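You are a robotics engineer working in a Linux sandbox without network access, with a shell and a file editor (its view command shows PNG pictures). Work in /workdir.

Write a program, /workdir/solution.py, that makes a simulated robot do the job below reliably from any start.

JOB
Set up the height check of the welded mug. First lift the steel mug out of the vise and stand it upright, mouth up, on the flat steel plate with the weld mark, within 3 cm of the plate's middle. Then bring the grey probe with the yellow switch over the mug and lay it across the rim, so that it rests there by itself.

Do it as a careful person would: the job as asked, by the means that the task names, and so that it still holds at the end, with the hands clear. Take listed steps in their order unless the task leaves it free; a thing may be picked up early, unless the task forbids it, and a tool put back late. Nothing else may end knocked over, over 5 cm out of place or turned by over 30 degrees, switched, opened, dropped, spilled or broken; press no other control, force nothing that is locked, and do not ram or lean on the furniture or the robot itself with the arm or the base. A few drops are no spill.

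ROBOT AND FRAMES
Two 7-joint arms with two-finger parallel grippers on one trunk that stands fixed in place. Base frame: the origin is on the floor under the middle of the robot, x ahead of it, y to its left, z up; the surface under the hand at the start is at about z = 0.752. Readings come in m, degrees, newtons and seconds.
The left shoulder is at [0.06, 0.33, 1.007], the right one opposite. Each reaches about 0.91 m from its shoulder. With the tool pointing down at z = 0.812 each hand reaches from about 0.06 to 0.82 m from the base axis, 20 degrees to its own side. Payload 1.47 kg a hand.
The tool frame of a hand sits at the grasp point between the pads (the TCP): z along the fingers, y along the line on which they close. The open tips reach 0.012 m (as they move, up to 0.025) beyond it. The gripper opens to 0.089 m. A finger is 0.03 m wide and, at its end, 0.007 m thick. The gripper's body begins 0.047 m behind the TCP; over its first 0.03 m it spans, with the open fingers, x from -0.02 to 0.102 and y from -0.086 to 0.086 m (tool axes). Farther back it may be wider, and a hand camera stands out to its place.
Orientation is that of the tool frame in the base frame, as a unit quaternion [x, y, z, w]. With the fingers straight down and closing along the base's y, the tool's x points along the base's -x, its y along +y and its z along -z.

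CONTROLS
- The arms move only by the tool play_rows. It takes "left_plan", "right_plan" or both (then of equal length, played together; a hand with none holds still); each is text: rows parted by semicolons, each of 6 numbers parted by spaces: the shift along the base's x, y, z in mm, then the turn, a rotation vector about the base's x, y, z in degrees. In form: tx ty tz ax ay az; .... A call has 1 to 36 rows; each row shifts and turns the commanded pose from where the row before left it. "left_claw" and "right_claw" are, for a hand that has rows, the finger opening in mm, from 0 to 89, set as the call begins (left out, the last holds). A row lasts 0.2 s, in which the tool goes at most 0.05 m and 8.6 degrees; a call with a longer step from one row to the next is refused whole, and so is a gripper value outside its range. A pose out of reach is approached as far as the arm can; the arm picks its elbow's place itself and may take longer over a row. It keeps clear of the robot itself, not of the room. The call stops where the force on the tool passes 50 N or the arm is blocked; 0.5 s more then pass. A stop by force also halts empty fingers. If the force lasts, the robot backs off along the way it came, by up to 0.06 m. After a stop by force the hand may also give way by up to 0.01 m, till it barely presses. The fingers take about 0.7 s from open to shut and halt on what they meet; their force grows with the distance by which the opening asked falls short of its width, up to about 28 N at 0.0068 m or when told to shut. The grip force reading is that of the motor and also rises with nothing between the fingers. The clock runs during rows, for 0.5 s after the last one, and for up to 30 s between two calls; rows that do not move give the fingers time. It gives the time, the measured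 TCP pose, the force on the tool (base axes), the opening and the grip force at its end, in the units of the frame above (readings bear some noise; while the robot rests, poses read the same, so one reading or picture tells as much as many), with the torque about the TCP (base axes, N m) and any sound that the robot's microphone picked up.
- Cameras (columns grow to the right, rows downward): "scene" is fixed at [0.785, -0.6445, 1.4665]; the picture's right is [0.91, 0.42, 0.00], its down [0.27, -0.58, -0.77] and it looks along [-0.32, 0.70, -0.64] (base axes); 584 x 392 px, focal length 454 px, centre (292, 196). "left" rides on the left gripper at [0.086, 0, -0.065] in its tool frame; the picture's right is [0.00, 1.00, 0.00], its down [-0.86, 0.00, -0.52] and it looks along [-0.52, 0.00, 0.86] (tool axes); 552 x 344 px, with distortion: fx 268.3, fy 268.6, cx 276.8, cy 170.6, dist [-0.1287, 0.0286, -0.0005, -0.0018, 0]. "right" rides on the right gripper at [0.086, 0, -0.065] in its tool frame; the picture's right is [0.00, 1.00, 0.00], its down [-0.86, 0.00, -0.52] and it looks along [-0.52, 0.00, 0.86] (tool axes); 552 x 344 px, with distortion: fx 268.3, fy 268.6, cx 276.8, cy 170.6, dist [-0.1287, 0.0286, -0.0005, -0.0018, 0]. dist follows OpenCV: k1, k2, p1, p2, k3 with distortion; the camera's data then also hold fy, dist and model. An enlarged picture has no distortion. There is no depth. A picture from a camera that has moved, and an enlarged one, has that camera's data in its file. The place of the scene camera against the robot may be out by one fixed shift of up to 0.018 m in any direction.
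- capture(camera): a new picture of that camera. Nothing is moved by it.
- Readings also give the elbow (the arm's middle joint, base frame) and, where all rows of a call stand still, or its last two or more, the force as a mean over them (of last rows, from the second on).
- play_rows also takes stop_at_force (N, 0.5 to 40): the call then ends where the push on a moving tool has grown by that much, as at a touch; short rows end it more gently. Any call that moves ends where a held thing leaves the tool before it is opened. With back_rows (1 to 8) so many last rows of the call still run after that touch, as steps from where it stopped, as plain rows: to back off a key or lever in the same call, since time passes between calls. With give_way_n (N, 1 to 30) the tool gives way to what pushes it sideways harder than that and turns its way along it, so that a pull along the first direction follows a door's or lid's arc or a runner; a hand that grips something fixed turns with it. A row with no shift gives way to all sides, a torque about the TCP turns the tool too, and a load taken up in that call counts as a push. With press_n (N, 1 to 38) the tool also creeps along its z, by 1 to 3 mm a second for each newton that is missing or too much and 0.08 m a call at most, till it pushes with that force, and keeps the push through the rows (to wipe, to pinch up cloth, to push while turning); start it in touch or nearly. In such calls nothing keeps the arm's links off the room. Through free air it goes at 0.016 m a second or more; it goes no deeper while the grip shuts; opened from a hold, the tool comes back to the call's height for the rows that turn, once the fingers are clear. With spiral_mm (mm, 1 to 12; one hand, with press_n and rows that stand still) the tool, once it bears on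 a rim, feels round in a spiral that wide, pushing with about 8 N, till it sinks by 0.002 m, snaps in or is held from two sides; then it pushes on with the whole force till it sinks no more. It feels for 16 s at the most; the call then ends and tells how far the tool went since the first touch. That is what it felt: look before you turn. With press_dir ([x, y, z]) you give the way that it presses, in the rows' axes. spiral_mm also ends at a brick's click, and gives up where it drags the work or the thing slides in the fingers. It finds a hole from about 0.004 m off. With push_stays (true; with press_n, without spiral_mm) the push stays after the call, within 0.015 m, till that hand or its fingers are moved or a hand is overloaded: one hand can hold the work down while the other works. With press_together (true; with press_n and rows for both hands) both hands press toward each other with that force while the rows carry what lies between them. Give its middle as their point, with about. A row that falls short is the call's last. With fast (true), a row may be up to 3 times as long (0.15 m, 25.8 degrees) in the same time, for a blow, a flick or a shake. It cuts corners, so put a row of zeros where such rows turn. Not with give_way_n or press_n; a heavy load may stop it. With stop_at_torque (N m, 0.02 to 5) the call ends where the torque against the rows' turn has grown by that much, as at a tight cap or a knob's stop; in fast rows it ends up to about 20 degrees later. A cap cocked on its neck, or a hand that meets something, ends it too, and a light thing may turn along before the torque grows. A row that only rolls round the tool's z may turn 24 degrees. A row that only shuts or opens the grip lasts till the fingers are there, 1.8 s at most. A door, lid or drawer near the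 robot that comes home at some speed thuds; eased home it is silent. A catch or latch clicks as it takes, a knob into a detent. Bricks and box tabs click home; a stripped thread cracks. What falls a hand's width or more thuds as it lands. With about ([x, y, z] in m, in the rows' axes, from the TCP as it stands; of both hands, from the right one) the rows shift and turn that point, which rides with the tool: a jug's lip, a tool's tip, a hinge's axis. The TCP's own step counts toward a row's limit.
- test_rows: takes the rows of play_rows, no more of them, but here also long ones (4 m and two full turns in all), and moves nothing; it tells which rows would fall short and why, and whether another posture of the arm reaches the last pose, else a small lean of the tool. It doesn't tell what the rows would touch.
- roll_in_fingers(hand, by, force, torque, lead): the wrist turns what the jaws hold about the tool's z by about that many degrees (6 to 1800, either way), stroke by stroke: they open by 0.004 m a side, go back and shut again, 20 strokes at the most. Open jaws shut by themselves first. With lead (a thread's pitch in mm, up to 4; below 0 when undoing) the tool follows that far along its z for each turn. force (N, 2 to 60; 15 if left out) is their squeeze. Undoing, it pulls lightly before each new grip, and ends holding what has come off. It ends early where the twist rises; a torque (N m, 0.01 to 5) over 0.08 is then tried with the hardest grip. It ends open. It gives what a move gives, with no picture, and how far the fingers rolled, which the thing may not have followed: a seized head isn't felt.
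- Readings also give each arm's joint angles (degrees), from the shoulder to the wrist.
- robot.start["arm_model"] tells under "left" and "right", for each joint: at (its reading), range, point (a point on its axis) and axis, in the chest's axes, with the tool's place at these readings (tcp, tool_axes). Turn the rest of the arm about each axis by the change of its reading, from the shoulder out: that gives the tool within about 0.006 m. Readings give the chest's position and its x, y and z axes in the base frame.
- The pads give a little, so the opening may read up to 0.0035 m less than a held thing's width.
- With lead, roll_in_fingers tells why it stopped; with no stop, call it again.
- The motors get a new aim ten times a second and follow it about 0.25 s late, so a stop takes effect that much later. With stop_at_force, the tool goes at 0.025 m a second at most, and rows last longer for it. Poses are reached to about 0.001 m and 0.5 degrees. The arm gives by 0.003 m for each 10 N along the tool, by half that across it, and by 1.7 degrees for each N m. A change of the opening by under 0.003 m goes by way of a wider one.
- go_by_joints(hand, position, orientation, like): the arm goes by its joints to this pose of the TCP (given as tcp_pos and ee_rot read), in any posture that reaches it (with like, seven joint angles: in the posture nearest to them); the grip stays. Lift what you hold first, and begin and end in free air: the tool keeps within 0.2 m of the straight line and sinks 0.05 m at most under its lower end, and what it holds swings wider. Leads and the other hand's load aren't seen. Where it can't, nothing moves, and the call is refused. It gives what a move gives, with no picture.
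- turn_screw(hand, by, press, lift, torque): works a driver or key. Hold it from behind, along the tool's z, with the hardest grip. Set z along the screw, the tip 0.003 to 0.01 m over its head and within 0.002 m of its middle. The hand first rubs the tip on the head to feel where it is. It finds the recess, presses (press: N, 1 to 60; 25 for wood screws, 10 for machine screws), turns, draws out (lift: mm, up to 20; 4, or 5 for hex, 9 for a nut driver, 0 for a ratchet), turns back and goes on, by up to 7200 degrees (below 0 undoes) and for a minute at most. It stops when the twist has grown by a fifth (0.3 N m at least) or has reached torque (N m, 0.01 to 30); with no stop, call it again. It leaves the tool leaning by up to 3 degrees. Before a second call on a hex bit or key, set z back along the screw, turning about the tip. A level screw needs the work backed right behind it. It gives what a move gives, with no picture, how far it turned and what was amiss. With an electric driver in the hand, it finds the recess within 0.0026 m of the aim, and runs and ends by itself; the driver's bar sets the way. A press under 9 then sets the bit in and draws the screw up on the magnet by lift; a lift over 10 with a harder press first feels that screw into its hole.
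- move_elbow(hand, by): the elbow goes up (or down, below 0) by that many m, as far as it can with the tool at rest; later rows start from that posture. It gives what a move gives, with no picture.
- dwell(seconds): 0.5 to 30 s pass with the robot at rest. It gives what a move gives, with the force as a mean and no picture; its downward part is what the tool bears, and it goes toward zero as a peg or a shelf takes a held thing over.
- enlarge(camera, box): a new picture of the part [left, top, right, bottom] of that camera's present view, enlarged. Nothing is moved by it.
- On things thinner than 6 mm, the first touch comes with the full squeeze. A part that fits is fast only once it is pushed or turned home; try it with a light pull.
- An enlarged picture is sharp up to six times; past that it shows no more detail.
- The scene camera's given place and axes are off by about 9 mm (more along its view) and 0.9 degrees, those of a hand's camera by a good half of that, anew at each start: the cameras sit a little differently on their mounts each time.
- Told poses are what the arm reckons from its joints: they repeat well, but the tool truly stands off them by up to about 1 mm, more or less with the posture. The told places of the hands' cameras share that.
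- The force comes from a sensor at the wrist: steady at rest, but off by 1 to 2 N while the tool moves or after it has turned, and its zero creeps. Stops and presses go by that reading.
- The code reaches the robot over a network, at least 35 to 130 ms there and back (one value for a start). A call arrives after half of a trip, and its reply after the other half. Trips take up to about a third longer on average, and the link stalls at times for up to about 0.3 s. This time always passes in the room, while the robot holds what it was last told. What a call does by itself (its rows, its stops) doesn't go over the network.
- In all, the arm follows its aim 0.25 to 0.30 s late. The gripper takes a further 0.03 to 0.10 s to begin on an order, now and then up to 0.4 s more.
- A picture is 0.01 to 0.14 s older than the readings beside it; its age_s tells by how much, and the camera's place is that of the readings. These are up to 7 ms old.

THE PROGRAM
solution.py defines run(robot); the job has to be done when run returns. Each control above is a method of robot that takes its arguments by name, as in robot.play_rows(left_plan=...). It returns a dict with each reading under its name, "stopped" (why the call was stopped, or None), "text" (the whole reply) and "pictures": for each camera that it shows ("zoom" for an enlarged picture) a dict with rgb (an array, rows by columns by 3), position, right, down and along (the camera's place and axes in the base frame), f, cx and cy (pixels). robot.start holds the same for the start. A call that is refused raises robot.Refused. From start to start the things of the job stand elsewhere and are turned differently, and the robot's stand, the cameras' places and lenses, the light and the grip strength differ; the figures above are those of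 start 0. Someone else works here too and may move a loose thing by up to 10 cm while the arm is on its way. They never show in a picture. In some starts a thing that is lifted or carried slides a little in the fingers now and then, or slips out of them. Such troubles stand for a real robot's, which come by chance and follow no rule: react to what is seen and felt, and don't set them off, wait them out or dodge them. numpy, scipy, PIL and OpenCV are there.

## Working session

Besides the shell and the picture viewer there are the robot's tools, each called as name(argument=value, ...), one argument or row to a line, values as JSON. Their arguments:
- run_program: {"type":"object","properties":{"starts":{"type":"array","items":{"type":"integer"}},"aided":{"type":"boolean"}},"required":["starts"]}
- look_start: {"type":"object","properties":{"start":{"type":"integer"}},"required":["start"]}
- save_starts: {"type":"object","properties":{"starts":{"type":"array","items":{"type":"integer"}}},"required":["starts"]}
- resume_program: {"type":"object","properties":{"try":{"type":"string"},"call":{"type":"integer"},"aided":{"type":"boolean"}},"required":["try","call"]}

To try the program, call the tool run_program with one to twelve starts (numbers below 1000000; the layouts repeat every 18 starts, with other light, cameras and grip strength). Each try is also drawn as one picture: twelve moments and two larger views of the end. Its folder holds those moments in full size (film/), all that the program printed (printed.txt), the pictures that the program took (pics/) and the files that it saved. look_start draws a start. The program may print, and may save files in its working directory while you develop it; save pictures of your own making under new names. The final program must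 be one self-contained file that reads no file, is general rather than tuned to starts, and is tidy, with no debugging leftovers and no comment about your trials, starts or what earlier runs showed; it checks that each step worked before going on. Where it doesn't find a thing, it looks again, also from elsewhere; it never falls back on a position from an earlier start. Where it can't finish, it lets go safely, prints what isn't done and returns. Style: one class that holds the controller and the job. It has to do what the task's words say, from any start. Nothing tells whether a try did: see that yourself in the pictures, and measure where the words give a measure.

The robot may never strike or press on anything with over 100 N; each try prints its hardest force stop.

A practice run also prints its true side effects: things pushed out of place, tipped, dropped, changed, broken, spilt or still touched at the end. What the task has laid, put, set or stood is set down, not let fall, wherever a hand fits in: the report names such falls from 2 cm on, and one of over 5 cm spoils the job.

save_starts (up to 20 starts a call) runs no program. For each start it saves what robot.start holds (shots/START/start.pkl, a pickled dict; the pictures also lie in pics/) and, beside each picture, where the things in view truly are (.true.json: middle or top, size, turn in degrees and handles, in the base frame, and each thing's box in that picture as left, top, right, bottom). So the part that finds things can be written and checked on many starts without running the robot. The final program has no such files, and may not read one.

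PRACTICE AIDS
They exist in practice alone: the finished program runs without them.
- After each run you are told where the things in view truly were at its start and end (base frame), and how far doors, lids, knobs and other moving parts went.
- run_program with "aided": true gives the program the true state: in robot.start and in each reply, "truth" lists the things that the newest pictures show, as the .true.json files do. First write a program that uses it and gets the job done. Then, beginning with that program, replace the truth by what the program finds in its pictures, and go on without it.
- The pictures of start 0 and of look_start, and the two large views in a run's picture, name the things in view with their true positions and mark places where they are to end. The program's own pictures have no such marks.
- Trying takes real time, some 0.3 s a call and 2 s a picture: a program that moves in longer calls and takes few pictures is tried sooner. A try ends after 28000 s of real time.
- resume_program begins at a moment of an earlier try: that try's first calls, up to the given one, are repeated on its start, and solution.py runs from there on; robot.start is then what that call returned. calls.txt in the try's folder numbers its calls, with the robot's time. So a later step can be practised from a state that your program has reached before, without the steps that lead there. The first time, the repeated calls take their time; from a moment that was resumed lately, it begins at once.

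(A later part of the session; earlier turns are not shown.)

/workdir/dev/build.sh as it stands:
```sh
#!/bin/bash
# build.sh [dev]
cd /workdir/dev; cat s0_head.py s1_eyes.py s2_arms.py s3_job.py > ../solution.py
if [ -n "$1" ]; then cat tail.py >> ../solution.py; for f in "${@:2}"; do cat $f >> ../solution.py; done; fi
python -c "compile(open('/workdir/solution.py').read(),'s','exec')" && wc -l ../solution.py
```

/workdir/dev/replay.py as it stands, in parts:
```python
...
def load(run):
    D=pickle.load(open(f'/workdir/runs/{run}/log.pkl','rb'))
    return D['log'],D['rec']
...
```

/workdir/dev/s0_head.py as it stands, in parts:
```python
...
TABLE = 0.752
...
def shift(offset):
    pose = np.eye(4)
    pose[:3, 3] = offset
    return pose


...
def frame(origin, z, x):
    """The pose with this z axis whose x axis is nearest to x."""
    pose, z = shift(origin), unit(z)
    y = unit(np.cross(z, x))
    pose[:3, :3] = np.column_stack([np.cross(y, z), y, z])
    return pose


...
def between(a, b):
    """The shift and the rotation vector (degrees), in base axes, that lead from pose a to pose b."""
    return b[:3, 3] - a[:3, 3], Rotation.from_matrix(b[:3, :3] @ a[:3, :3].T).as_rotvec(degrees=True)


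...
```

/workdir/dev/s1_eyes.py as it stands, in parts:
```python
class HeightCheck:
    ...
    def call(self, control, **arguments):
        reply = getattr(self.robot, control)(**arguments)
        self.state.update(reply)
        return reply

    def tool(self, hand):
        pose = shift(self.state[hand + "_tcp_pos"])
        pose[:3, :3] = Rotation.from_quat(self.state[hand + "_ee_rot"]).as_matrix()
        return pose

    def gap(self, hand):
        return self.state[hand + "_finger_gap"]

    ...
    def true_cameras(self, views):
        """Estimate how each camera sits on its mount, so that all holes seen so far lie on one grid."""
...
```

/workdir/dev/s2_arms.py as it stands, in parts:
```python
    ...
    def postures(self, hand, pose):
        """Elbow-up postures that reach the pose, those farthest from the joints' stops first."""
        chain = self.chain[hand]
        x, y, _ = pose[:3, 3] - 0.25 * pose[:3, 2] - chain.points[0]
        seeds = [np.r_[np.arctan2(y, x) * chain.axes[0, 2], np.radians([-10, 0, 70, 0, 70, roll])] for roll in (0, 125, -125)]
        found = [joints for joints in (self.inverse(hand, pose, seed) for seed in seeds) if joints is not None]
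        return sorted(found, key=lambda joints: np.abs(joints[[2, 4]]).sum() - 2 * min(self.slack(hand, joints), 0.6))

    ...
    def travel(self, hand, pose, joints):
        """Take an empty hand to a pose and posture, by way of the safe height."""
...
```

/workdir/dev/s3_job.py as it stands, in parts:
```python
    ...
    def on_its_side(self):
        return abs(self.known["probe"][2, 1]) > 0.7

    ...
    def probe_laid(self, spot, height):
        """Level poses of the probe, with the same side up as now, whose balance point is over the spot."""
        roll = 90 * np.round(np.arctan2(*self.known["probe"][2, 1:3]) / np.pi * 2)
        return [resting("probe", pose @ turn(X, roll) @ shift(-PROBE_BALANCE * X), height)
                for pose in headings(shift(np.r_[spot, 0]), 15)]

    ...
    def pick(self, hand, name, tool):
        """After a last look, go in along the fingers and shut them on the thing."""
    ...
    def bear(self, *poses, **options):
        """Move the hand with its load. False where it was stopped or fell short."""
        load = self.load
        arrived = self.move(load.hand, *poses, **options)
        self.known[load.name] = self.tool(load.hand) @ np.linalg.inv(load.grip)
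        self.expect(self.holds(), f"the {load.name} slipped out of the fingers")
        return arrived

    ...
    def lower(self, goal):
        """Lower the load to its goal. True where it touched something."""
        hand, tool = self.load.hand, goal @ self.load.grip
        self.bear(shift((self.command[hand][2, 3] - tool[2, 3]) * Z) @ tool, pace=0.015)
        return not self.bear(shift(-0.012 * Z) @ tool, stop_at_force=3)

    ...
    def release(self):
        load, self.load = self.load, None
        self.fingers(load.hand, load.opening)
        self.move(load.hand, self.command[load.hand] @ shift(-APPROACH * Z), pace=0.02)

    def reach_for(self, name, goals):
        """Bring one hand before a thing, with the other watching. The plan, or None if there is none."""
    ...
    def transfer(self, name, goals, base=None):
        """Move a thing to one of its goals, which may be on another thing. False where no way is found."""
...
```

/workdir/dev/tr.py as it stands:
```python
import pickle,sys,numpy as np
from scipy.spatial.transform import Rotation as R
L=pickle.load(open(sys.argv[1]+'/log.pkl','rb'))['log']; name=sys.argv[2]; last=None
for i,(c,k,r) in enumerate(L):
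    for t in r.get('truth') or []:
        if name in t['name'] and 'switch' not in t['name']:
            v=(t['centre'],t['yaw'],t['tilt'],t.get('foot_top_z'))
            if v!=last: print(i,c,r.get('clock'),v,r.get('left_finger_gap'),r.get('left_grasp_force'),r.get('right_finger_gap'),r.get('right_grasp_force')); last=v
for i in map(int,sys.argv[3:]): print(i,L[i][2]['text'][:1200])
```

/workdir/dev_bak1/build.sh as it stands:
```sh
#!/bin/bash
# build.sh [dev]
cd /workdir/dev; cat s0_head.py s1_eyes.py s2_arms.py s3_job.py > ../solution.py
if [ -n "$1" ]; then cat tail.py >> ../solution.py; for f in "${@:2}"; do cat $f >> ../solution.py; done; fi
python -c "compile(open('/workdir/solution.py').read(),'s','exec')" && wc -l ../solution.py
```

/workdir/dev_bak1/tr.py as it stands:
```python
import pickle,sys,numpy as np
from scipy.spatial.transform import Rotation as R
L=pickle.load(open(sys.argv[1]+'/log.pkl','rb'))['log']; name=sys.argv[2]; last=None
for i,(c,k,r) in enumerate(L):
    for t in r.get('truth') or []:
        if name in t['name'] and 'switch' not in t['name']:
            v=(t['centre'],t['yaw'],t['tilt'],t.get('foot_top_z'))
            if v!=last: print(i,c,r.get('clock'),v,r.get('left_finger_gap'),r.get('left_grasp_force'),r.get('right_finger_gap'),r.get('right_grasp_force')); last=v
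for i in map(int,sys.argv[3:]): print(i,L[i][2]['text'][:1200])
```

```bash
cd /workdir/runs && for s in 3 9; do echo == $s; awk '/PLAN probe/{f=1} f' 014_start$s/long.txt | cut -c1-210 | head -75; done
```

```text
== 3
[54 66s/148] PLAN probe ('left', 'z', [0.41, 0.0, -0.91], 'x', [0.91, 0.01, 0.41], [35.0, 43.0, -10.0, 82.0, -9.0, 35.0, 36.0], 'turn 0')
[55 69s/151] play right {} [0.5577, -0.11, 1.0321] F [0.0, 0.3, 0.2] gap 0.0888 q [-140, -26, 142, 79, 38, 97, 56] 
[56 73s/156] go_b right {} [0.3685, -0.3582, 1.1924] F [0.9, 0.6, 2.4] gap 0.0888 q [-21, -40, -7, 124, 31, 88, 104] 
[57 76s/158] go_b left {} [0.711, 0.018, 1.0321] F [-0.9, -0.1, -0.9] gap 0.0888 q [34, 35, -8, 65, -8, 59, 31] 
[58 78s/161] play left {} [0.7116, 0.0188, 0.8569] F [-0.5, 0.4, -0.9] gap 0.0888 q [34, 43, -9, 82, -10, 35, 36] 
[61 78s/165] FIT probe 3 97/0.35@0 78/0.35@0 34/0.20@7 33/0.19@12 30/0.21@91 err [-2, 0, -1] tilt 2 0
[61 78s/165]    -> probe [-2, 0, 0]
[62 80s/167] play left {'left_claw': np.float64(64.0)} [0.7114, 0.0189, 0.8566] F [-1.0, 0.2, -1.2] gap 0.064 q [34, 43, -9, 82, -10, 35, 36] 
[63 81s/168] play left {} [0.7187, 0.0201, 0.8378] F [-1.0, 0.1, -1.4] gap 0.064 q [34, 46, -9, 80, -9, 34, 36] 
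[66 81s/172] FIT probe 3 85/0.34@0 67/0.33@0 35/0.22@11 32/0.20@15 31/0.26@93 err [-2, -1, -1] tilt 2 0
[66 81s/172]    -> probe [-2, -1, 0]
[67 83s/174] play left {'left_claw': np.float64(64.0)} [0.7187, 0.0199, 0.8383] F [-0.9, 0.0, -1.2] gap 0.064 q [34, 46, -9, 80, -9, 34, 36] 
[68 84s/175] play left {} [0.7187, 0.0199, 0.8383] F [-1.1, 0.1, -1.0] gap 0.064 q [34, 46, -9, 80, -9, 34, 36] 
[69 86s/178] play left {'stop_at_force': 5} [0.7432, 0.0199, 0.7838] F [0.0, -0.5, 0.1] gap 0.064 q [32, 56, -8, 72, -9, 32, 35] 
[70 88s/181] play left {'left_claw': 0} [0.7433, 0.0198, 0.784] F [-1.4, 0.6, 2.5] gap 0.04 q [32, 56, -8, 72, -9, 32, 35] 
[71 91s/185] play left {} [0.7435, 0.0199, 0.8974] F [0.2, 0.5, -0.7] gap 0.0 q [32, 46, -7, 69, -8, 44, 33] stopped in row 12 (left hand): the held thing left the tool; the comma
[71 91s/185] LETGO
[72 92s/186] play left {'left_claw': np.float64(64.0)} [0.7436, 0.0198, 0.8999] F [0.0, -0.1, -0.1] gap 0.064 q [32, 46, -7, 69, -8, 44, 33] 
[73 94s/189] play left {} [0.7105, 0.0198, 0.9724] F [0.2, 0.2, -0.4] gap 0.064 q [34, 35, -8, 75, -9, 49, 33] 
[74 95s/190] play left {} [0.7107, 0.0191, 1.0343] F [0.3, 0.3, 0.0] gap 0.064 q [33, 35, -7, 66, -8, 59, 32] 
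[75 98s/193] go_b left {} [0.3675, 0.2771, 1.1735] F [1.1, -0.4, -0.3] gap 0.064 q [-3, -44, -2, 127, 21, 81, 124] 
[76 99s/195] go_b right {} [0.3682, -0.2764, 1.1742] F [0.6, 0.9, 2.6] gap 0.0888 q [-3, -44, -2, 127, 21, 81, 124] 
[82 99s/204] FIT plate 3 45/0.22@0 36/0.22@0 12/0.07@27 err [0, 0, -1] tilt 0 0
[82 99s/204]    -> plate [0, 0, 0]
[85 99s/210] FIT probe 3 33/0.22@0 33/0.22@0 28/0.14@42 27/0.14@42 25/0.11@12 err [-1, -2, -1] tilt 88 90
[85 99s/210]    -> probe [0, -1, 0]
[88 99s/215] FIT mug 3 62/0.30@0 48/0.29@0 10/0.06@130 9/0.07@38 9/0.06@40 err [-2, -2, 0] tilt 0 0
[88 99s/215]    -> mug [-3, -3, 0]
[88 99s/215] PLAN probe None
[88 99s/215] PLAN probe None
[88 99s/215] PLAN probe None
[88 99s/215] LETGO
[94 99s/223] FIT plate 3 44/0.22@0 36/0.22@0 12/0.07@27 err [0, 0, -1] tilt 0 0
[94 99s/223]    -> plate [0, 0, 0]
[97 99s/229] FIT probe 3 43/0.23@0 33/0.22@0 32/0.21@0 25/0.13@42 24/0.12@42 err [-1, -2, -1] tilt 87 90
[97 99s/229]    -> probe [-2, -2, 0]
[100 99s/235] FIT mug 3 63/0.31@0 49/0.30@0 10/0.06@130 9/0.07@39 8/0.05@41 err [-3, -3, 0] tilt 0 0
[100 99s/235]    -> mug [-3, -3, 0]
[100 99s/235] PLAN probe None
[100 99s/235] PLAN probe None
[100 99s/235] PLAN probe None
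[100 99s/235] LETGO
[106 99s/242] FIT plate 3 45/0.22@0 36/0.22@0 12/0.07@27 err [0, 0, -1] tilt 0 0
[106 99s/242]    -> plate [0, 0, 0]
[109 99s/247] FIT probe 3 42/0.22@0 34/0.23@1 30/0.20@0 26/0.13@42 24/0.12@42 err [-1, -2, -1] tilt 86 90
[109 99s/247]    -> probe [-1, -1, 0]
[112 99s/253] FIT mug 3 63/0.31@0 48/0.29@0 9/0.06@41 9/0.07@38 3/0.02@42 err [-3, -3, 0] tilt 0 0
[112 99s/253]    -> mug [-3, -3, 0]
[112 99s/253] PLAN probe None
[112 99s/253] PLAN probe None
[112 99s/253] PLAN probe None
[112 99s/253] LETGO
[118 99s/260] FIT plate 3 45/0.22@0 36/0.22@0 12/0.08@27 err [0, 0, -1] tilt 0 0
[118 99s/260]    -> plate [0, 0, 0]
[121 99s/265] FIT probe 3 41/0.22@0 32/0.22@0 32/0.21@1 26/0.13@40 26/0.13@40 err [0, -3, -2] tilt 83 90
[121 99s/265]    -> probe [0, -3, -2]
[124 99s/270] FIT mug 3 61/0.30@0 48/0.29@0 10/0.07@38 10/0.06@130 8/0.06@40 err [-2, -3, 0] tilt 0 0
[124 99s/270]    -> mug [-3, -3, 0]
[124 99s/270] PLAN probe None
[124 99s/270] PLAN probe None
[124 99s/270] PLAN probe None
[124 99s/270] LETGO
[130 99s/277] FIT plate 3 45/0.22@0 35/0.22@0 12/0.08@27 err [0, 0, -1] tilt 0 0
[130 99s/277]    -> plate [0, 0, 0]
[133 99s/282] FIT probe 3 44/0.24@0 34/0.23@0 33/0.22@1 26/0.13@41 23/0.11@12 err [0, -2, -1] tilt 79 90
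[133 99s/282]    -> probe [0, -2, -1]
[136 99s/287] FIT mug 3 62/0.31@0 49/0.30@0 9/0.06@39 8/0.06@41 4/0.03@42 err [-3, -3, 0] tilt 0 0
[136 99s/287]    -> mug [0, 0, 0]
[136 99s/287] PLAN probe None
[136 99s/287] PLAN probe None
[136 99s/288] PLAN probe None
[136 99s/288] LETGO
[142 99s/295] FIT plate 3 45/0.22@0 36/0.22@0 12/0.08@27 err [0, 0, -1] tilt 0 0
[142 99s/295]    -> plate [0, 0, 0]
[145 99s/300] FIT probe 3 43/0.23@0 33/0.22@1 33/0.22@1 26/0.13@41 23/0.11@11 err [0, -3, -2] tilt 78 90
== 9
[55 65s/146] PLAN probe ('left', 'z', [0.28, -0.0, -0.96], 'x', [0.96, -0.02, 0.28], [38.0, 27.0, -13.0, 105.0, -2.0, 34.0, 28.0], 'turn 1')
[56 68s/148] go_b right {} [0.3526, -0.2646, 1.1864] F [-0.1, -0.4, 0.0] gap 0.0888 q [-4, -45, -5, 127, 28, 86, 112] 
[57 69s/150] play left {} [0.4434, 0.06, 1.0322] F [0.3, 0.2, -0.3] gap 0.0888 q [21, 8, 1, 98, 25, 89, 57] 
[58 71s/152] go_b left {} [0.6228, 0.0702, 1.0323] F [0.5, -0.8, 0.5] gap 0.0888 q [38, 17, -13, 89, -4, 60, 27] 
[59 72s/154] play left {} [0.6214, 0.0716, 0.8602] F [0.3, -0.6, 0.0] gap 0.0888 q [36, 26, -11, 106, -3, 34, 28] 
[62 72s/159] FIT probe 3 81/0.32@0 64/0.31@0 29/0.19@9 17/0.13@91 17/0.16@91 err [1, 1, -1] tilt 3 0
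[62 72s/159]    -> probe [0, 1, 0]
[63 75s/161] play left {'left_claw': np.float64(64.0)} [0.6213, 0.0718, 0.8601] F [0.3, -0.6, 0.0] gap 0.064 q [36, 26, -11, 106, -3, 34, 28] 
[64 76s/163] play left {} [0.6295, 0.0715, 0.8416] F [0.5, -1.1, -0.2] gap 0.064 q [36, 29, -11, 105, -3, 32, 29] 
[67 76s/167] FIT probe 3 77/0.32@0 62/0.32@0 28/0.19@10 25/0.15@7 23/0.22@84 err [0, 1, -1] tilt 3 0
[67 76s/168]    -> probe [0, 1, 0]
[68 78s/169] play left {'left_claw': np.float64(64.0)} [0.6289, 0.0714, 0.8408] F [0.4, -0.8, 0.3] gap 0.064 q [36, 29, -11, 105, -3, 32, 29] 
[69 78s/170] play left {} [0.6289, 0.0714, 0.8408] F [0.4, -0.7, 0.4] gap 0.064 q [36, 29, -11, 105, -3, 32, 29] 
[70 81s/173] play left {'stop_at_force': 5} [0.6455, 0.0712, 0.7825] F [0.0, -0.1, 0.1] gap 0.064 q [34, 38, -10, 101, -2, 26, 28] 
[71 83s/176] play left {'left_claw': 0} [0.645, 0.0712, 0.7827] F [0.2, -0.2, 0.1] gap 0.0399 q [34, 38, -10, 102, -2, 26, 28] 
[72 85s/179] play left {} [0.6445, 0.0711, 0.8566] F [0.4, -1.1, 0.0] gap 0.0 q [35, 30, -11, 100, -2, 35, 28] stopped in row 8 (left hand): the held thing left the tool; the comman
[72 85s/179] LETGO
[73 86s/181] play left {'left_claw': np.float64(64.0)} [0.6443, 0.0719, 0.8563] F [0.4, -0.1, -0.2] gap 0.0644 q [35, 30, -11, 101, -2, 35, 28] 
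[74 88s/183] play left {} [0.6212, 0.0716, 0.9327] F [0.0, 0.0, -0.4] gap 0.0644 q [36, 20, -11, 102, -4, 43, 29] 
[75 90s/184] play left {} [0.6217, 0.0714, 1.0317] F [0.3, 0.4, -0.3] gap 0.064 q [36, 16, -11, 91, -4, 58, 28] 
[76 92s/188] go_b left {} [0.3677, 0.2786, 1.1728] F [0.4, 1.3, -0.6] gap 0.0644 q [-3, -44, -3, 127, 21, 81, 125] 
[77 93s/189] go_b right {} [0.3689, -0.2777, 1.1746] F [-0.2, -0.3, -0.1] gap 0.0888 q [-3, -44, -2, 127, 21, 81, 124] 
[83 93s/198] FIT plate 3 44/0.21@0 35/0.22@0 12/0.08@20 err [3, 0, -1] tilt 0 0
[83 93s/198]    -> plate [3, 1, 0]
[86 93s/202] FIT probe 3 75/0.33@0 38/0.21@21 33/0.17@10 25/0.11@44 23/0.13@81 err [0, 1, 0] tilt 1 0
[86 93s/203]    -> probe [1, 1, 0]
[89 93s/207] FIT mug 3 72/0.35@0 58/0.35@0 16/0.11@96 16/0.11@108 13/0.09@77 err [2, -1, 0] tilt 0 0
[89 93s/207]    -> mug [3, -1, 0]
[89 93s/207] PLAN probe ('left', 'z', [0.14, -0.0, -0.99], 'x', [0.99, -0.03, 0.14], [22.0, 31.0, 4.0, 94.0, -7.0, 48.0, 28.0], 'turn 28')
[90 98s/210] go_b right {} [0.3514, -0.2651, 1.1861] F [-0.1, -0.4, -0.2] gap 0.0888 q [-4, -46, -5, 127, 28, 85, 112] 
[91 100s/212] go_b left {} [0.6314, 0.0713, 1.0319] F [0.3, 0.4, -0.2] gap 0.0644 q [21, 25, 6, 75, -6, 73, 26] 
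[92 102s/215] play left {} [0.6316, 0.0712, 0.8603] F [-0.3, 0.1, -0.1] gap 0.064 q [21, 31, 5, 94, -8, 47, 29] 
[95 102s/219] FIT probe 3 87/0.33@0 70/0.34@0 31/0.17@27 26/0.16@11 24/0.16@12 err [1, 1, -1] tilt 2 0
[95 102s/219]    -> probe [0, 1, 0]
[96 104s/221] play left {'left_claw': np.float64(64.0)} [0.6317, 0.071, 0.8608] F [0.1, -0.3, 0.2] gap 0.0644 q [21, 31, 5, 94, -8, 47, 29] 
[97 105s/222] play left {} [0.6339, 0.0712, 0.8414] F [-0.1, 0.5, -0.1] gap 0.0644 q [21, 33, 4, 95, -8, 45, 30] 
[100 105s/225] FIT probe 3 77/0.33@0 62/0.33@0 27/0.18@26 26/0.18@10 20/0.15@36 err [0, 1, 0] tilt 2 0
[100 105s/226]    -> probe [0, 1, 0]
[101 107s/227] play left {'left_claw': np.float64(64.0)} [0.6338, 0.0712, 0.8414] F [0.1, -0.3, -0.1] gap 0.0644 q [21, 33, 4, 95, -8, 45, 30] 
[102 108s/228] play left {} [0.6338, 0.0711, 0.8414] F [0.0, 0.1, 0.1] gap 0.0644 q [22, 33, 4, 95, -8, 45, 30] 
[103 111s/232] play left {'stop_at_force': 5} [0.6418, 0.0705, 0.7818] F [0.0, -0.1, 0.0] gap 0.0644 q [22, 40, 4, 94, -9, 39, 31] 
[104 112s/234] play left {'left_claw': 0} [0.6418, 0.0706, 0.7819] F [-1.1, 0.6, 1.9] gap 0.0399 q [22, 40, 4, 94, -9, 39, 31] 
[105 116s/239] play left {} [0.6419, 0.0706, 0.9279] F [-0.2, 0.4, -2.0] gap 0.0399 q [21, 29, 5, 86, -7, 58, 28] 
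[108 116s/243] FIT held probe 3 32/0.27@0 31/0.26@0 err [0, 0, -2] tilt 1 0
[109 119s/249] play left {} [0.4144, 0.0367, 0.9293] F [0.0, 0.1, -1.5] gap 0.0399 q [31, -2, 11, 127, -7, 51, 61] 
[112 119s/253] FIT held probe 3 35/0.32@0 33/0.31@0 err [0, 0, -1] tilt 1 1
[112 119s/253] FIT mug 3 28/0.15@0 22/0.15@0 10/0.09@97 9/0.08@72 6/0.05@26 err [1, 0, 0] tilt 1 0
[112 119s/253]    -> mug [1, 0, 0]
[113 121s/255] play left {} [0.4147, 0.0369, 0.9295] F [0.1, 0.6, -1.5] gap 0.0399 q [31, -3, 11, 128, -7, 50, 62] 
[114 123s/257] play left {'stop_at_force': 3} [0.4151, 0.0371, 0.9042] F [0.4, -0.2, -0.6] gap 0.0399 q [31, 0, 11, 130, -8, 46, 63] stopped in row 2 (left hand): the force on the tool changed by as much
[117 123s/261] FIT held probe 3 37/0.34@0 37/0.33@0 err [1, 0, -2] tilt 1 1
[117 123s/261] FIT mug 3 20/0.13@0 16/0.13@0 11/0.11@71 10/0.09@73 10/0.11@99 err [2, 0, -2] tilt 1 0
[117 123s/261]    -> mug [2, 0, 0]
[118 125s/263] play left {'left_claw': np.float64(64.0)} [0.4148, 0.037, 0.9043] F [0.0, -0.1, 0.0] gap 0.0644 q [31, 0, 11, 130, -8, 46, 63] 
[119 127s/265] play left {} [0.4042, 0.0354, 0.983] F [0.1, -0.3, -0.3] gap 0.0644 q [31, -7, 11, 123, -5, 59, 61] 
[122 127s/268] FIT probe 3 93/0.34@0 10/0.08@185 5/0.04@166 0/0.00@179 -1/-0.01@167 err [1, 0, 0] tilt 4 0
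[122 127s/268]    -> probe [0, 0, 0]
[122 127s/269] FIT mug 3 31/0.15@0 24/0.15@0 8/0.07@99 7/0.06@101 4/0.03@90 err [1, -1, -2] tilt 1 0
[122 127s/269]    -> mug [1, 0, 0]
[122 127s/269] FIT plate 3 31/0.16@0 25/0.16@0 5/0.03@139 err [3, 1, -1] tilt 0 0
[122 127s/269]    -> plate [3, 1, 0]
[123 129s/271] play left {} [0.4042, 0.0353, 1.0317] F [0.2, 0.0, -0.2] gap 0.0644 q [31, -9, 12, 117, -4, 67, 60] 
[123 129s/271] END {'left': ([-6.0, -1.0, -10.0], [0.2, -0.3, -0.4]), 'right': ([-1.0, 1.0, 5.0], [-0.1, -0.2, 0.2]), 'scene': ([-2.0, -3.0, 25.0], [0.3, -1.2, 0.6])}
```

View /workdir/runs/014_start11/film.png

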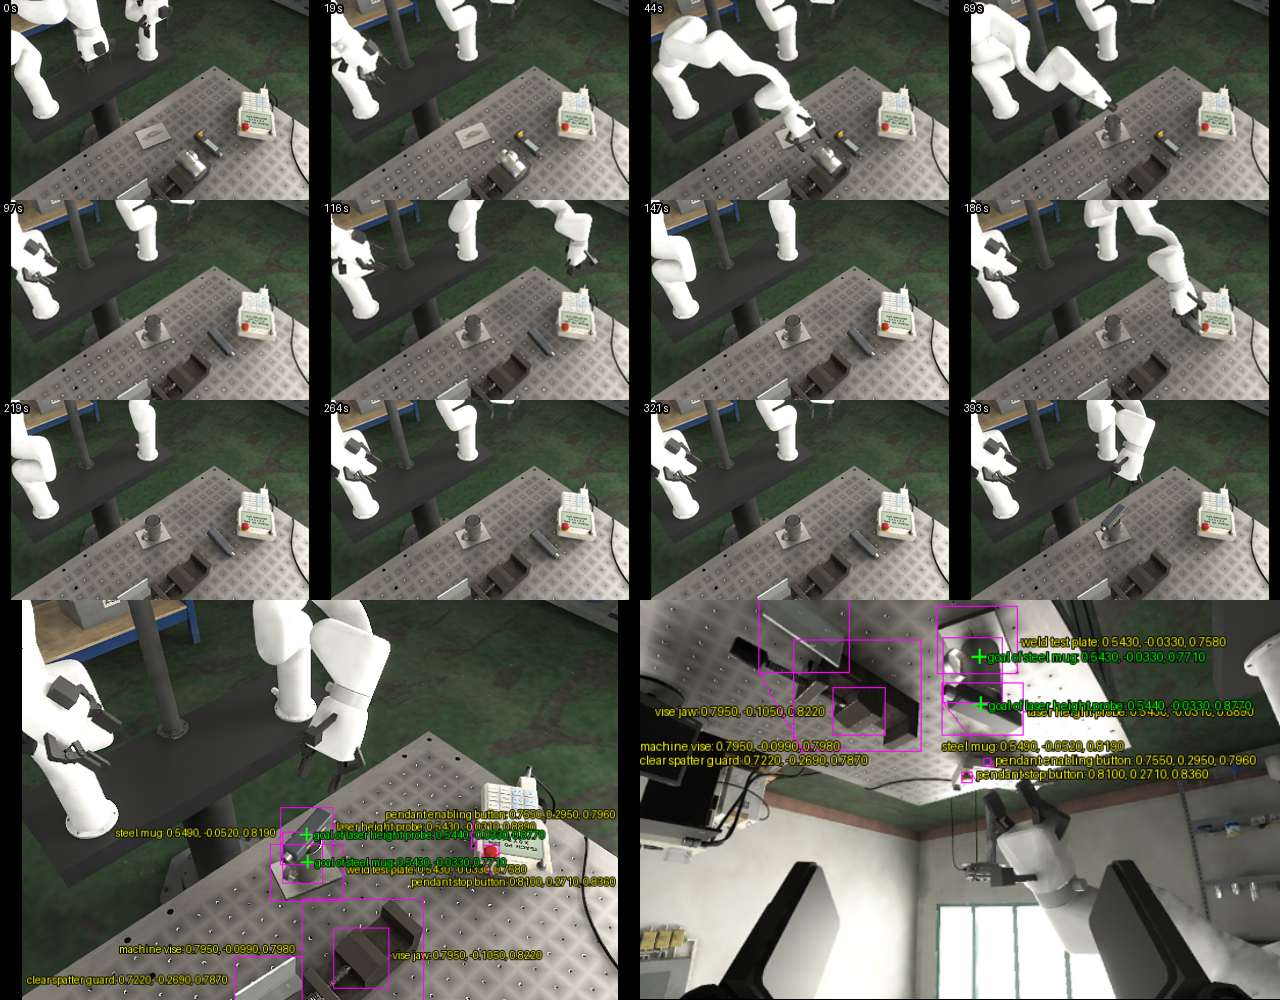

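```bash
cd /workdir && python dev/tr.py runs/014_start3 probe | cut -c1-140; python dev/tr.py runs/014_start11 probe | cut -c1-140; grep -n "PLAN\|LETGO\|stopped\|REFUSED\|probe" runs/014_start11/long.txt | sed -n '8,90p' | cut -c1-190
```

```text
0 start 0.0 ([0.745, 0.02, 0.767], 0.0, 0, [0.752, 0.782]) 0.0888 0.1 0.0888 0.0
71 play_rows 91.2 ([0.791, -0.017, 0.772], 13.0, 90, [0.752, 0.792]) 0.0 21.4 0.0888 0.1
174 play_rows 152.9 ([0.791, -0.015, 0.773], 16.0, 87, [0.752, 0.793]) 0.0324 27.6 0.0888 0.0
175 play_rows 155.6 ([0.823, 0.01, 0.773], 22.0, 95, [0.752, 0.795]) 0.0 14.8 0.0888 0.1
176 play_rows 156.8 ([0.82, 0.016, 0.772], 22.0, 90, [0.752, 0.792]) 0.0424 0.1 0.0888 0.0
205 play_rows 181.5 ([0.819, 0.018, 0.773], 24.0, 85, [0.752, 0.794]) 0.0424 0.1 0.0324 27.8
206 play_rows 184.9 ([0.82, 0.017, 0.926], 24.0, 77, [0.903, 0.949]) 0.0424 0.0 0.0305 28.1
210 play_rows 189.6 ([0.535, -0.083, 0.919], 14.0, 90, [0.894, 0.943]) 0.0424 0.1 0.03 27.9
211 enlarge None ([0.536, -0.083, 0.919], 14.0, 90, [0.894, 0.944]) None None None None
212 enlarge None ([0.536, -0.083, 0.919], 14.0, 90, [0.895, 0.944]) None None None None
214 play_rows 191.9 ([0.535, -0.08, 0.919], 12.0, 91, [0.893, 0.945]) 0.0424 0.0 0.03 27.5
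215 play_rows 193.8 ([0.535, -0.08, 0.896], 11.0, 91, [0.871, 0.922]) 0.0424 0.0 0.03 28.3
218 capture None ([0.534, -0.08, 0.896], 11.0, 91, [0.871, 0.922]) None None None None
219 play_rows 196.3 ([0.537, -0.08, 0.894], 11.0, 90, [0.874, 0.914]) 0.0424 0.1 0.0424 0.1
0 start 0.0 ([0.746, 0.12, 0.767], 0.0, 0, [0.752, 0.782]) 0.0887 0.0 0.0887 0.1
70 play_rows 86.9 ([0.746, 0.118, 0.767], -1.0, 0, [0.752, 0.782]) 0.0399 27.8 0.0887 0.0
71 play_rows 89.7 ([0.778, 0.165, 0.776], -4.0, 171, [0.749, 0.803]) 0.0 22.4 0.0887 0.0
167 play_rows 185.4 ([0.777, 0.164, 0.938], -4.0, 171, [0.911, 0.965]) 0.0399 27.5 0.0887 0.0
171 play_rows 193.6 ([0.777, 0.164, 0.779], -4.0, 173, [0.755, 0.802]) 0.0399 28.1 0.0887 0.1
172 play_rows 194.8 ([0.778, 0.165, 0.776], -4.0, 171, [0.749, 0.803]) 0.0644 0.1 0.0887 0.1
230 play_rows 256.6 ([0.794, 0.169, 0.776], 0.0, 171, [0.749, 0.803]) 0.0 22.8 0.0887 0.0
269 play_rows 300.9 ([0.794, 0.167, 0.776], 1.0, 171, [0.749, 0.803]) 0.0399 27.3 0.0887 0.0
270 play_rows 304.4 ([0.794, 0.167, 0.938], 1.0, 171, [0.911, 0.965]) 0.0399 27.4 0.0887 0.1
272 capture None ([0.794, 0.167, 0.938], 1.0, 171, [0.912, 0.965]) None None None None
273 enlarge None ([0.794, 0.167, 0.939], 1.0, 171, [0.912, 0.965]) None None None None
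274 play_rows 312.4 ([0.794, 0.167, 0.779], 1.0, 174, [0.756, 0.802]) 0.0399 27.3 0.0887 0.0
275 play_rows 313.4 ([0.794, 0.167, 0.776], 1.0, 171, [0.749, 0.803]) 0.0636 0.0 0.0887 0.0
330 play_rows 371.2 ([0.794, 0.168, 0.776], 2.0, 171, [0.749, 0.803]) 0.0405 27.5 0.0887 0.1
331 play_rows 374.6 ([0.794, 0.17, 0.933], 2.0, 171, [0.906, 0.96]) 0.0405 27.9 0.0887 0.1
332 enlarge None ([0.793, 0.17, 0.933], 2.0, 171, [0.906, 0.96]) None None None None
333 capture None ([0.794, 0.17, 0.933], 2.0, 171, [0.906, 0.96]) None None None None
334 enlarge None ([0.793, 0.17, 0.932], 2.0, 171, [0.906, 0.959]) None None None None
335 play_rows 380.1 ([0.545, -0.031, 0.933], -75.0, 176, [0.912, 0.953]) 0.0399 27.2 0.0887 0.1
337 capture None ([0.545, -0.032, 0.933], -75.0, 176, [0.912, 0.953]) None None None None
338 enlarge None ([0.545, -0.032, 0.932], -75.0, 176, [0.912, 0.952]) None None None None
339 play_rows 382.3 ([0.542, -0.03, 0.933], -75.0, 179, [0.917, 0.949]) 0.0399 27.4 0.0887 0.2
340 play_rows 385.0 ([0.543, -0.03, 0.889], -75.0, 180, [0.874, 0.904]) 0.0399 27.8 0.0887 0.1
344 play_rows 387.8 ([0.543, -0.031, 0.889], -76.0, 180, [0.874, 0.904]) 0.0636 0.2 0.0887 0.1
56:[61 76s/169] FIT probe 3 75/0.29@0 61/0.29@0 22/0.13@12 21/0.18@8 19/0.12@71 err [-2, -1, 1] tilt 2 0
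57:[61 76s/169]    -> probe [-2, -1, 0]
60:[66 79s/176] FIT probe 3 71/0.29@0 56/0.28@0 23/0.13@27 22/0.17@77 21/0.19@9 err [-1, -2, 0] tilt 3 0
61:[66 79s/176]    -> probe [-1, -1, 0]
66:[71 90s/191] play left {} [0.7455, 0.1195, 0.8922] F [0.4, -0.8, -1.5] gap 0.0 q [26, 38, -9, 85, -3, 35, 22] stopped in row 12 (left hand): the held thing left the tool; the comma
67:[71 90s/191] LETGO
74:[84 97s/213] FIT probe 3 19/0.15@0 18/0.14@13 13/0.10@114 11/0.09@78 11/0.08@147 err [-91, 1, 25] tilt 145 171
75:[84 97s/213]    -> probe None
76:[84 97s/216] FIT seek probe 3 13/0.17@0 12/0.16@1 12/0.16@69 12/0.16@69 8/0.06@408 err [-140, 392, 2] tilt 90 171
77:[86 97s/224] FIT probe 2 17/0.18@0 13/0.18@1 13/0.17@1 13/0.17@1 13/0.17@0 err [-137, 394, -1] tilt 89 171
78:[86 97s/224]    -> probe [-137, 398, -4]
79:[88 97s/228] FIT probe 2 13/0.14@0 13/0.17@69 12/0.17@69 12/0.17@68 12/0.17@68 err [-206, 395, -1] tilt 91 171
80:[88 97s/228]    -> probe None
81:[91 97s/234] FIT probe 3 19/0.15@0 12/0.09@14 11/0.09@111 11/0.09@80 11/0.09@28 err [-93, 7, 25] tilt 145 171
82:[91 97s/234]    -> probe None
85:[94 97s/241] PLAN probe ('left', 'z', [0.14, -0.0, -0.99], 'x', [0.99, -0.01, 0.14], [-19.0, 27.0, -4.0, 97.0, 7.0, 49.0, -28.0], 'turn 54')
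89:[100 116s/257] FIT probe 3 10/0.10@0 10/0.10@52 9/0.09@85 8/0.09@18 8/0.09@18 err [-47, 314, -5] tilt 99 171
90:[100 116s/257]    -> probe None
91:[103 116s/264] FIT seek probe 3 17/0.11@0 13/0.14@393 11/0.12@4 8/0.06@71 8/0.09@250 err [-9, 165, -1] tilt 9 171
92:[105 116s/269] FIT probe 2 14/0.10@0 12/0.08@11 10/0.12@32 10/0.11@63 10/0.08@52 err [4, 147, 12] tilt 15 171
93:[105 116s/269]    -> probe None
94:[108 116s/274] FIT probe 3 14/0.13@0 11/0.13@0 11/0.12@0 6/0.07@40 6/0.07@40 err [-306, 401, -5] tilt 91 171
95:[108 116s/274]    -> probe None
96:[110 116s/278] FIT probe 2 19/0.13@0 15/0.16@45 14/0.09@65 12/0.09@65 12/0.10@50 err [3, 148, 12] tilt 14 171
97:[110 116s/278]    -> probe None
98:[110 116s/278] LETGO
105:[120 132s/298] FIT seek probe 3 12/0.17@0 12/0.16@846 12/0.16@0 12/0.15@847 10/0.08@408 err [-152, 393, 3] tilt 89 171
106:[122 132s/304] FIT probe 2 16/0.17@0 13/0.17@1 12/0.17@1 12/0.17@0 12/0.17@0 err [-153, 395, -1] tilt 89 171
107:[122 132s/304]    -> probe None
108:[125 132s/308] FIT probe 3 11/0.10@0 11/0.11@48 9/0.10@48 9/0.09@29 7/0.07@49 err [-27, -424, 37] tilt 92 171
109:[125 132s/308]    -> probe None
110:[128 132s/313] FIT probe 3 18/0.14@0 14/0.11@14 13/0.10@111 11/0.10@30 11/0.08@80 err [-93, 7, 25] tilt 145 171
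111:[128 132s/313]    -> probe None
118:[139 147s/335] FIT seek probe 5 25/0.11@0 24/0.08@31 22/0.15@440 21/0.06@179 21/0.13@311 err [63, 174, 9] tilt 94 171
119:[142 147s/343] FIT probe 3 24/0.16@0 21/0.21@57 18/0.15@1 16/0.14@12 14/0.08@41 err [66, 173, 11] tilt 94 171
120:[142 147s/343]    -> probe [66, 173, 11]
121:[145 147s/348] FIT probe 3 14/0.09@0 12/0.10@0 11/0.09@2 4/0.03@57 3/0.02@53 err [-326, 395, -1] tilt 89 171
122:[145 147s/348]    -> probe None
123:[148 147s/353] FIT probe 3 24/0.18@0 11/0.04@6 10/0.07@20 10/0.05@75 9/0.07@23 err [-1, -1, -5] tilt 175 171
124:[148 147s/353]    -> probe [-1, -1, -5]
127:[151 147s/358] PLAN probe ('left', 'z', [0.47, -0.02, -0.88], 'x', [0.87, -0.14, 0.47], [24.0, 36.0, -12.0, 97.0, 0.0, 20.0, 8.0], 'turn 38')
131:[157 167s/371] FIT probe 3 25/0.17@0 21/0.13@147 19/0.17@115 17/0.09@135 17/0.12@153 err [-1, -1, -4] tilt 176 171
132:[157 167s/371]    -> probe [-2, 2, -9]
135:[162 172s/380] FIT probe 3 25/0.18@0 18/0.14@156 18/0.21@122 17/0.14@152 14/0.13@106 err [-2, -1, -5] tilt 176 171
136:[162 172s/380]    -> probe [0, 1, -9]
142:[170 185s/397] FIT held probe 3 7/0.11@0 7/0.11@0 err [0, 0, -4] tilt 176 171
143:[170 185s/397] LETGO
144:[171 194s/407] play left {'stop_at_force': 4} [0.7778, 0.1657, 0.7887] F [-0.2, -0.2, -0.3] gap 0.0399 q [21, 49, -9, 89, 1, 11, 12] stopped in row 6 (left hand): the force on the tool c
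153:[186 204s/429] FIT probe 3 18/0.10@0 17/0.14@195 15/0.12@95 15/0.12@205 14/0.10@89 err [66, 145, 7] tilt 13 171
154:[186 204s/429]    -> probe None
155:[186 204s/433] FIT seek probe 3 12/0.16@0 12/0.16@0 11/0.15@74 11/0.15@74 10/0.12@1160 err [-154, 395, -1] tilt 90 171
156:[188 204s/439] FIT probe 2 16/0.17@0 13/0.17@0 13/0.17@0 12/0.17@0 12/0.16@0 err [-154, 395, -1] tilt 90 171
157:[188 204s/439]    -> probe None
158:[190 204s/442] FIT probe 2 14/0.15@0 11/0.15@0 11/0.15@0 11/0.15@0 11/0.15@0 err [-224, 395, -1] tilt 90 171
159:[190 204s/442]    -> probe None
160:[191 204s/444] FIT probe 1 10/0.20@0 9/0.18@16 9/0.09@92 7/0.09@99 7/0.09@115 err [-140, -821, 43] tilt 88 171
161:[191 204s/444]    -> probe None
168:[202 219s/465] FIT seek probe 5 24/0.07@0 23/0.11@180 22/0.07@156 21/0.14@505 16/0.09@758 err [2, 1, -1] tilt 11 171
169:[205 219s/473] FIT probe 3 26/0.20@0 14/0.06@7 11/0.08@19 10/0.10@23 8/0.06@22 err [-1, 2, -4] tilt 175 171
170:[205 219s/473]    -> probe [-1, 2, -4]
171:[208 219s/478] FIT probe 3 24/0.17@0 20/0.19@56 17/0.14@56 17/0.15@12 13/0.11@47 err [65, 173, 11] tilt 95 171
172:[208 219s/478]    -> probe [65, 173, 11]
173:[211 219s/482] FIT probe 3 16/0.10@0 12/0.10@0 11/0.10@1 6/0.04@62 5/0.04@79 err [-327, 395, -1] tilt 89 171
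174:[211 219s/482]    -> probe None
177:[214 219s/486] PLAN probe ('left', 'z', [0.47, -0.03, -0.88], 'x', [0.87, -0.13, 0.47], [14.0, 35.0, -0.0, 97.0, -13.0, 21.0, 17.0], 'turn 38')
181:[220 240s/498] FIT probe 3 27/0.18@0 19/0.12@147 19/0.11@141 16/0.12@148 15/0.14@113 err [0, 0, -4] tilt 176 171
182:[220 240s/498]    -> probe [-1, 2, -9]
185:[225 244s/509] FIT probe 3 27/0.19@0 21/0.17@152 17/0.13@146 17/0.16@117 15/0.18@133 err [-1, -1, -4] tilt 176 171
186:[225 244s/509]    -> probe [1, 1, -9]
191:[230 257s/520] play left {} [0.7782, 0.1668, 0.8793] F [-0.8, 0.4, -0.2] gap 0.0 q [14, 39, -1, 89, -12, 21, 20] stopped in row 10 (left hand): the held thing left the tool; the comma
192:[230 257s/520] LETGO
199:[243 264s/541] FIT probe 3 21/0.17@0 16/0.12@26 15/0.08@190 15/0.07@160 15/0.11@82 err [-96, -2, 23] tilt 149 171
200:[243 264s/541]    -> probe [-96, -2, 23]
203:[246 264s/547] PLAN probe ('left', 'z', [0.17, -0.02, -0.99], 'x', [0.96, 0.25, 0.16], [11.0, 32.0, 4.0, 88.0, -5.0, 51.0, 31.0], 'turn 79')
206:[251 274s/557] FIT probe 3 23/0.20@0 19/0.21@3 19/0.21@3 14/0.12@143 11/0.08@86 err [-1, 1, -5] tilt 176 171
207:[251 274s/557]    -> probe [-2, 1, -9]
208:[254 274s/565] FIT probe 3 28/0.20@0 22/0.20@0 19/0.21@4 19/0.21@4 13/0.11@143 err [-1, 1, -5] tilt 176 171
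209:[254 274s/565]    -> probe [-1, 1, -9]
210:[254 274s/565] PLAN probe ('left', 'z', [0.53, 0.01, -0.85], 'x', [0.85, 0.02, 0.53], [24.0, 38.0, -12.0, 97.0, -8.0, 15.0, 25.0], 'turn 1')
214:[260 285s/578] FIT probe 3 28/0.20@0 26/0.19@148 18/0.12@136 16/0.11@143 16/0.11@139 err [-1, 0, -5] tilt 176 171
215:[260 285s/578]    -> probe [-1, 2, -9]
218:[265 291s/587] FIT probe 3 27/0.19@0 22/0.25@127 22/0.26@109 18/0.15@129 17/0.20@124 err [-1, 0, -5] tilt 176 171
219:[265 291s/587]    -> probe [0, -1, -9]
```

```bash
cd /workdir && python - <<'EOF'
import pickle
L=pickle.load(open('runs/014_start11/log.pkl','rb'))['log']
for i in (69,70,71,84):
    print(i,L[i][0],[t for t in L[i][2].get('truth',[]) if 'probe' in t['name']])
print(L[71][2]['text'][:900])
EOF
cat dev/x1.py | head -50; cat runs/010_start0/printed.txt | head -40
```

```text
69 play_rows [{'name': 'laser height probe', 'centre': [0.746, 0.12, 0.767], 'size': [0.151, 0.04, 0.03], 'yaw': 0.0, 'tilt': 0, 'foot_top_z': [0.752, 0.782]}, {'name': 'probe switch', 'centre': [0.69, 0.12, 0.789], 'handles': [[0.69, 0.12, 0.795]], 'moves': 'turns', 'axis': [0.0, 0.0, -1.0], 'pivot': [0.69, 0.12, 0.782], 'now': 0.0, 'shut_open': [0.0, 60.0]}]
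70 play_rows [{'name': 'laser height probe', 'centre': [0.746, 0.118, 0.767], 'size': [0.151, 0.04, 0.03], 'yaw': -1.0, 'tilt': 0, 'foot_top_z': [0.752, 0.782]}, {'name': 'probe switch', 'centre': [0.69, 0.119, 0.789], 'handles': [[0.69, 0.119, 0.795]], 'moves': 'turns', 'axis': [0.0, 0.0, -1.0], 'pivot': [0.69, 0.119, 0.782], 'now': 0.0, 'shut_open': [0.0, 60.0]}]
71 play_rows [{'name': 'laser height probe', 'centre': [0.778, 0.165, 0.776], 'size': [0.151, 0.04, 0.03], 'yaw': -4.0, 'tilt': 171, 'foot_top_z': [0.749, 0.803]}, {'name': 'probe switch', 'centre': [0.72, 0.169, 0.763], 'handles': [[0.719, 0.169, 0.758]], 'moves': 'turns', 'axis': [0.16, -0.01, 0.99], 'pivot': [0.721, 0.169, 0.77], 'now': 0.1, 'shut_open': [0.0, 60.0]}]
84 enlarge [{'name': 'laser height probe', 'centre': [0.778, 0.165, 0.776], 'size': [0.151, 0.04, 0.03], 'yaw': -4.0, 'tilt': 171, 'foot_top_z': [0.749, 0.803]}]
clock: 89.7
left_tcp_pos: [0.7455, 0.1195, 0.8922]
left_ee_rot: [0.978, -0.003, 0.208, 0.001]
left_force: [0.4, -0.8, -1.5]
left_ft_torque: [0.12, -0.01, 0.06]
left_finger_gap: 0.0
left_grasp_force: 22.4
left_joint angles: [25.7, 38.0, -9.3, 84.6, -3.4, 35.0, 21.6]
left_elbow: [0.263, 0.2421, 1.2059]
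right_tcp_pos: [0.3659, -0.3078, 1.1948]
right_ee_rot: [-0.417, 0.848, 0.142, 0.294]
right_force: [0.0, 0.2, -0.2]
right_ft_torque: [0.0, 0.0, -0.03]
right_finger_gap: 0.0887
right_grasp_force: 0.0
right_joint angles: [-12.0, -45.6, -6.3, 127.7, 30.9, 83.4, 111.1]
right_elbow: [-0.1102, -0.2999, 1.2491]
left joints allow a turn about the tool's z of: [220.0, -180.0]
chest position: [0.0, -0.0001, 1.0069]
chest axes: [[1.0, 0.0, 0.0], [0.0, 1.0, 0.0], [0.0, 0.0, 1.0]]
stopped in row 12 (left hand): the held thing left the tool; the commanded pose is now the measured one


def run(robot):
    s = object.__new__(HeightCheck); s.out = open('long.txt', 'w'); s.log = []; s.T = {}; s.t0 = time.time(); s.n = 0; s.rec = []
    s.robot = robot; s.state = dict(robot.start); s.command = {h: s.tool(h) for h in HANDS}; h = 'left'
    s.call('capture', camera='left')
    for rep in range(3):
      for lean, z, roll in ((36, .7835, 0), (36, .7835, 3), (20, .7835, 0), (20, .7835, 3), (36, .788, 0), (20, .788, 0)):
        t = s.T['probe']; c = np.array(t['centre'])
        tool = shift([c[0], c[1], z]) @ turn(Z, t['yaw']) @ turn(X, roll) @ frame(NONE, -Z, X) @ turn(Y, lean)
        s.move(h, tool @ shift(-0.04 * Z)); s.fingers(h, 0.064); ok = s.move(h, tool, stop_at_force=5); s.fingers(h, 0)
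        row = [lean, z, roll, 'Fz', s.state['left_force'][2], s.gap(h)]
        for k in range(3):
            s.move(h, shift(0.010 * Z) @ s.command[h], pace=0.012); t = s.T['probe']
            row += ['|', round(1000 * (t['centre'][2] - 0.767 - s.state['left_tcp_pos'][2] + z)), t['tilt'], s.gap(h)]
        if s.gap(h) > 0.03: s.move(h, shift(-0.03 * Z) @ s.command[h], stop_at_force=3)
        s.fingers(h, 0.064)
        print(*row)
36 0.7835 True 0.7829 F [-0.4, -0.4, 1.3] 0.04 | 0.0 0 0.0404 | 0.006 0 0.04 | 0.015 0 0.04
36 0.78 True 0.7808 F [1.1, -0.3, 2.5] 0.04 | 0.006 0 0.04 | 0.0 0 0.04 | 0.006 0 0.04
36 0.7765 True 0.7807 F [1.6, -0.9, 5.8] 0.04 | 0.001 0 0.04 | 0.011 0 0.04 | 0.019 0 0.04
24 0.7835 True 0.7838 F [-0.1, 0.3, 0.0] 0.04 | 0.007 0 0.04 | 0.015 0 0.04 | 0.024 0 0.04
24 0.78 True 0.7808 F [-0.8, 0.0, 1.4] 0.04 | 0.006 0 0.04 | 0.015 0 0.04 | 0.023 0 0.04
24 0.7765 True 0.7807 F [-1.0, 0.1, 7.4] 0.04 | 0.002 0 0.04 | 0.0 0 0.04 | 0.007 0 0.04
30 0.7835 True 0.7829 F [0.5, -0.5, 0.0] 0.04 | 0.008 0 0.04 | 0.016 0 0.04 | 0.024 0 0.04
30 0.787 True 0.7868 F [-0.6, 0.3, 1.1] 0.04 | 0.007 0 0.04 | 0.016 0 0.04 | 0.024 0 0.04
24 0.787 True 0.7878 F [-0.4, 0.7, 2.4] 0.04 | 0.006 0 0.04 | 0.015 0 0.04 | 0.024 0 0.04
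24 0.79 True 0.7903 F [0.5, -0.3, 0.2] 0.04 | 0.008 0 0.04 | 0.015 0 0.04 | 0.023 0 0.04
```

```bash
cd /workdir/dev && cat > x2.py <<'EOF'


_B4 = HeightCheck
class HeightCheck(_B4):
    def true(s):
        p, w = s.T['probe'], s.T['switch']; a = np.radians(p['yaw'])
        z = -np.array(w['axis']); x = np.array(p['centre']) - np.array(w['pivot'])
        return frame(p['centre'], z, x) @ shift(-0.008 * X)
    def look_at(s, point=None): return []
    def locate(s, name, views): s.known['probe'] = s.true()
    def regard_load(s, views):
        s.known['probe'] = s.true(); s.load.grip = np.linalg.inv(s.true()) @ s.tool(s.load.hand)
    def note_vise(s): pass
    def watch(s, *a): pass
    def fingers(s, hand, gap):
        if gap == 0 and s.squeeze: gap = (0.030 if s.on_its_side() else 0.040) - s.squeeze
        _B4.fingers(s, hand, gap)
    def holds(s): return abs(s.gap(s.load.hand) - s.load.width) < 0.004 and s.state[s.load.hand + '_grasp_force'] > 4
    def run(s):
        s.true_cameras(list(s.first_views.values())); h = 'left'
        c = np.array(s.T['probe']['centre']); m = s.T['mug']
        s.known = dict(plate=shift(s.T['plate']['centre']), probe=shift(c), mug=shift(m['centre']) @ frame(-0.0195 * Z, -X, Z)); s.vise = s.known['mug']
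        p = frame(c + [-0.1, 0, 0.28], -Z + 0.3 * X, X); s.travel(h, p, s.postures(h, p)[0]); s.call('capture', camera='left')
        home = c[:2] + [-0.03, 0.0]
        for k in range(12):
            s.squeeze = (0, 0.0068, 0.004, 0.0025)[(k + int(c[0] * 1000 + s.T['plate']['yaw'])) % 4]
            s.locate('probe', []); before = s.true()
            try:
                goals = lambda: s.probe_laid(home, TABLE)[:1]
                if s.on_its_side() and k % 2: 
                    print('tip', s.transfer('probe', s.probe_tipped), s.true()[2, :3].round(2), s.true()[:3, 3].round(3)); continue
                plan = s.reach_for('probe', goals)
                if plan is None: print('no plan', before[:3, 3].round(3), before[2, :3].round(2)); break
                s.pick(plan.hand, 'probe', plan.tool); g = s.load.grip; F = s.state[plan.hand + '_grasp_force']; before = s.true()
                lean = round(np.degrees(np.arccos(-s.tool(plan.hand)[2, 2])))
                s.bear(shift(0.145 * Z) @ s.command[plan.hand], pace=0.012); s.regard_load([])
                d, r = between(np.linalg.inv(g), np.linalg.inv(s.load.grip))
                print(s.squeeze, F, lean, 'held', (d * 1000).round().astype(int), round(r[1]))
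                s.lower(goals()[0]); s.release()
            except RuntimeError as e:
                if s.load:
                    hand = s.load.hand; s.call('dwell', seconds=0.5); d, r = between(before, s.true())
                    print(s.squeeze, F, lean, 'OUT at', round(s.tool(hand)[2, 3] - 0.783, 3), (d * 1000).round().astype(int), r.round().astype(int), str(e)[-30:]); s.release()
                else: print(e)
EOF
./build.sh dev x2.py
```

```text
1274 ../solution.py
```

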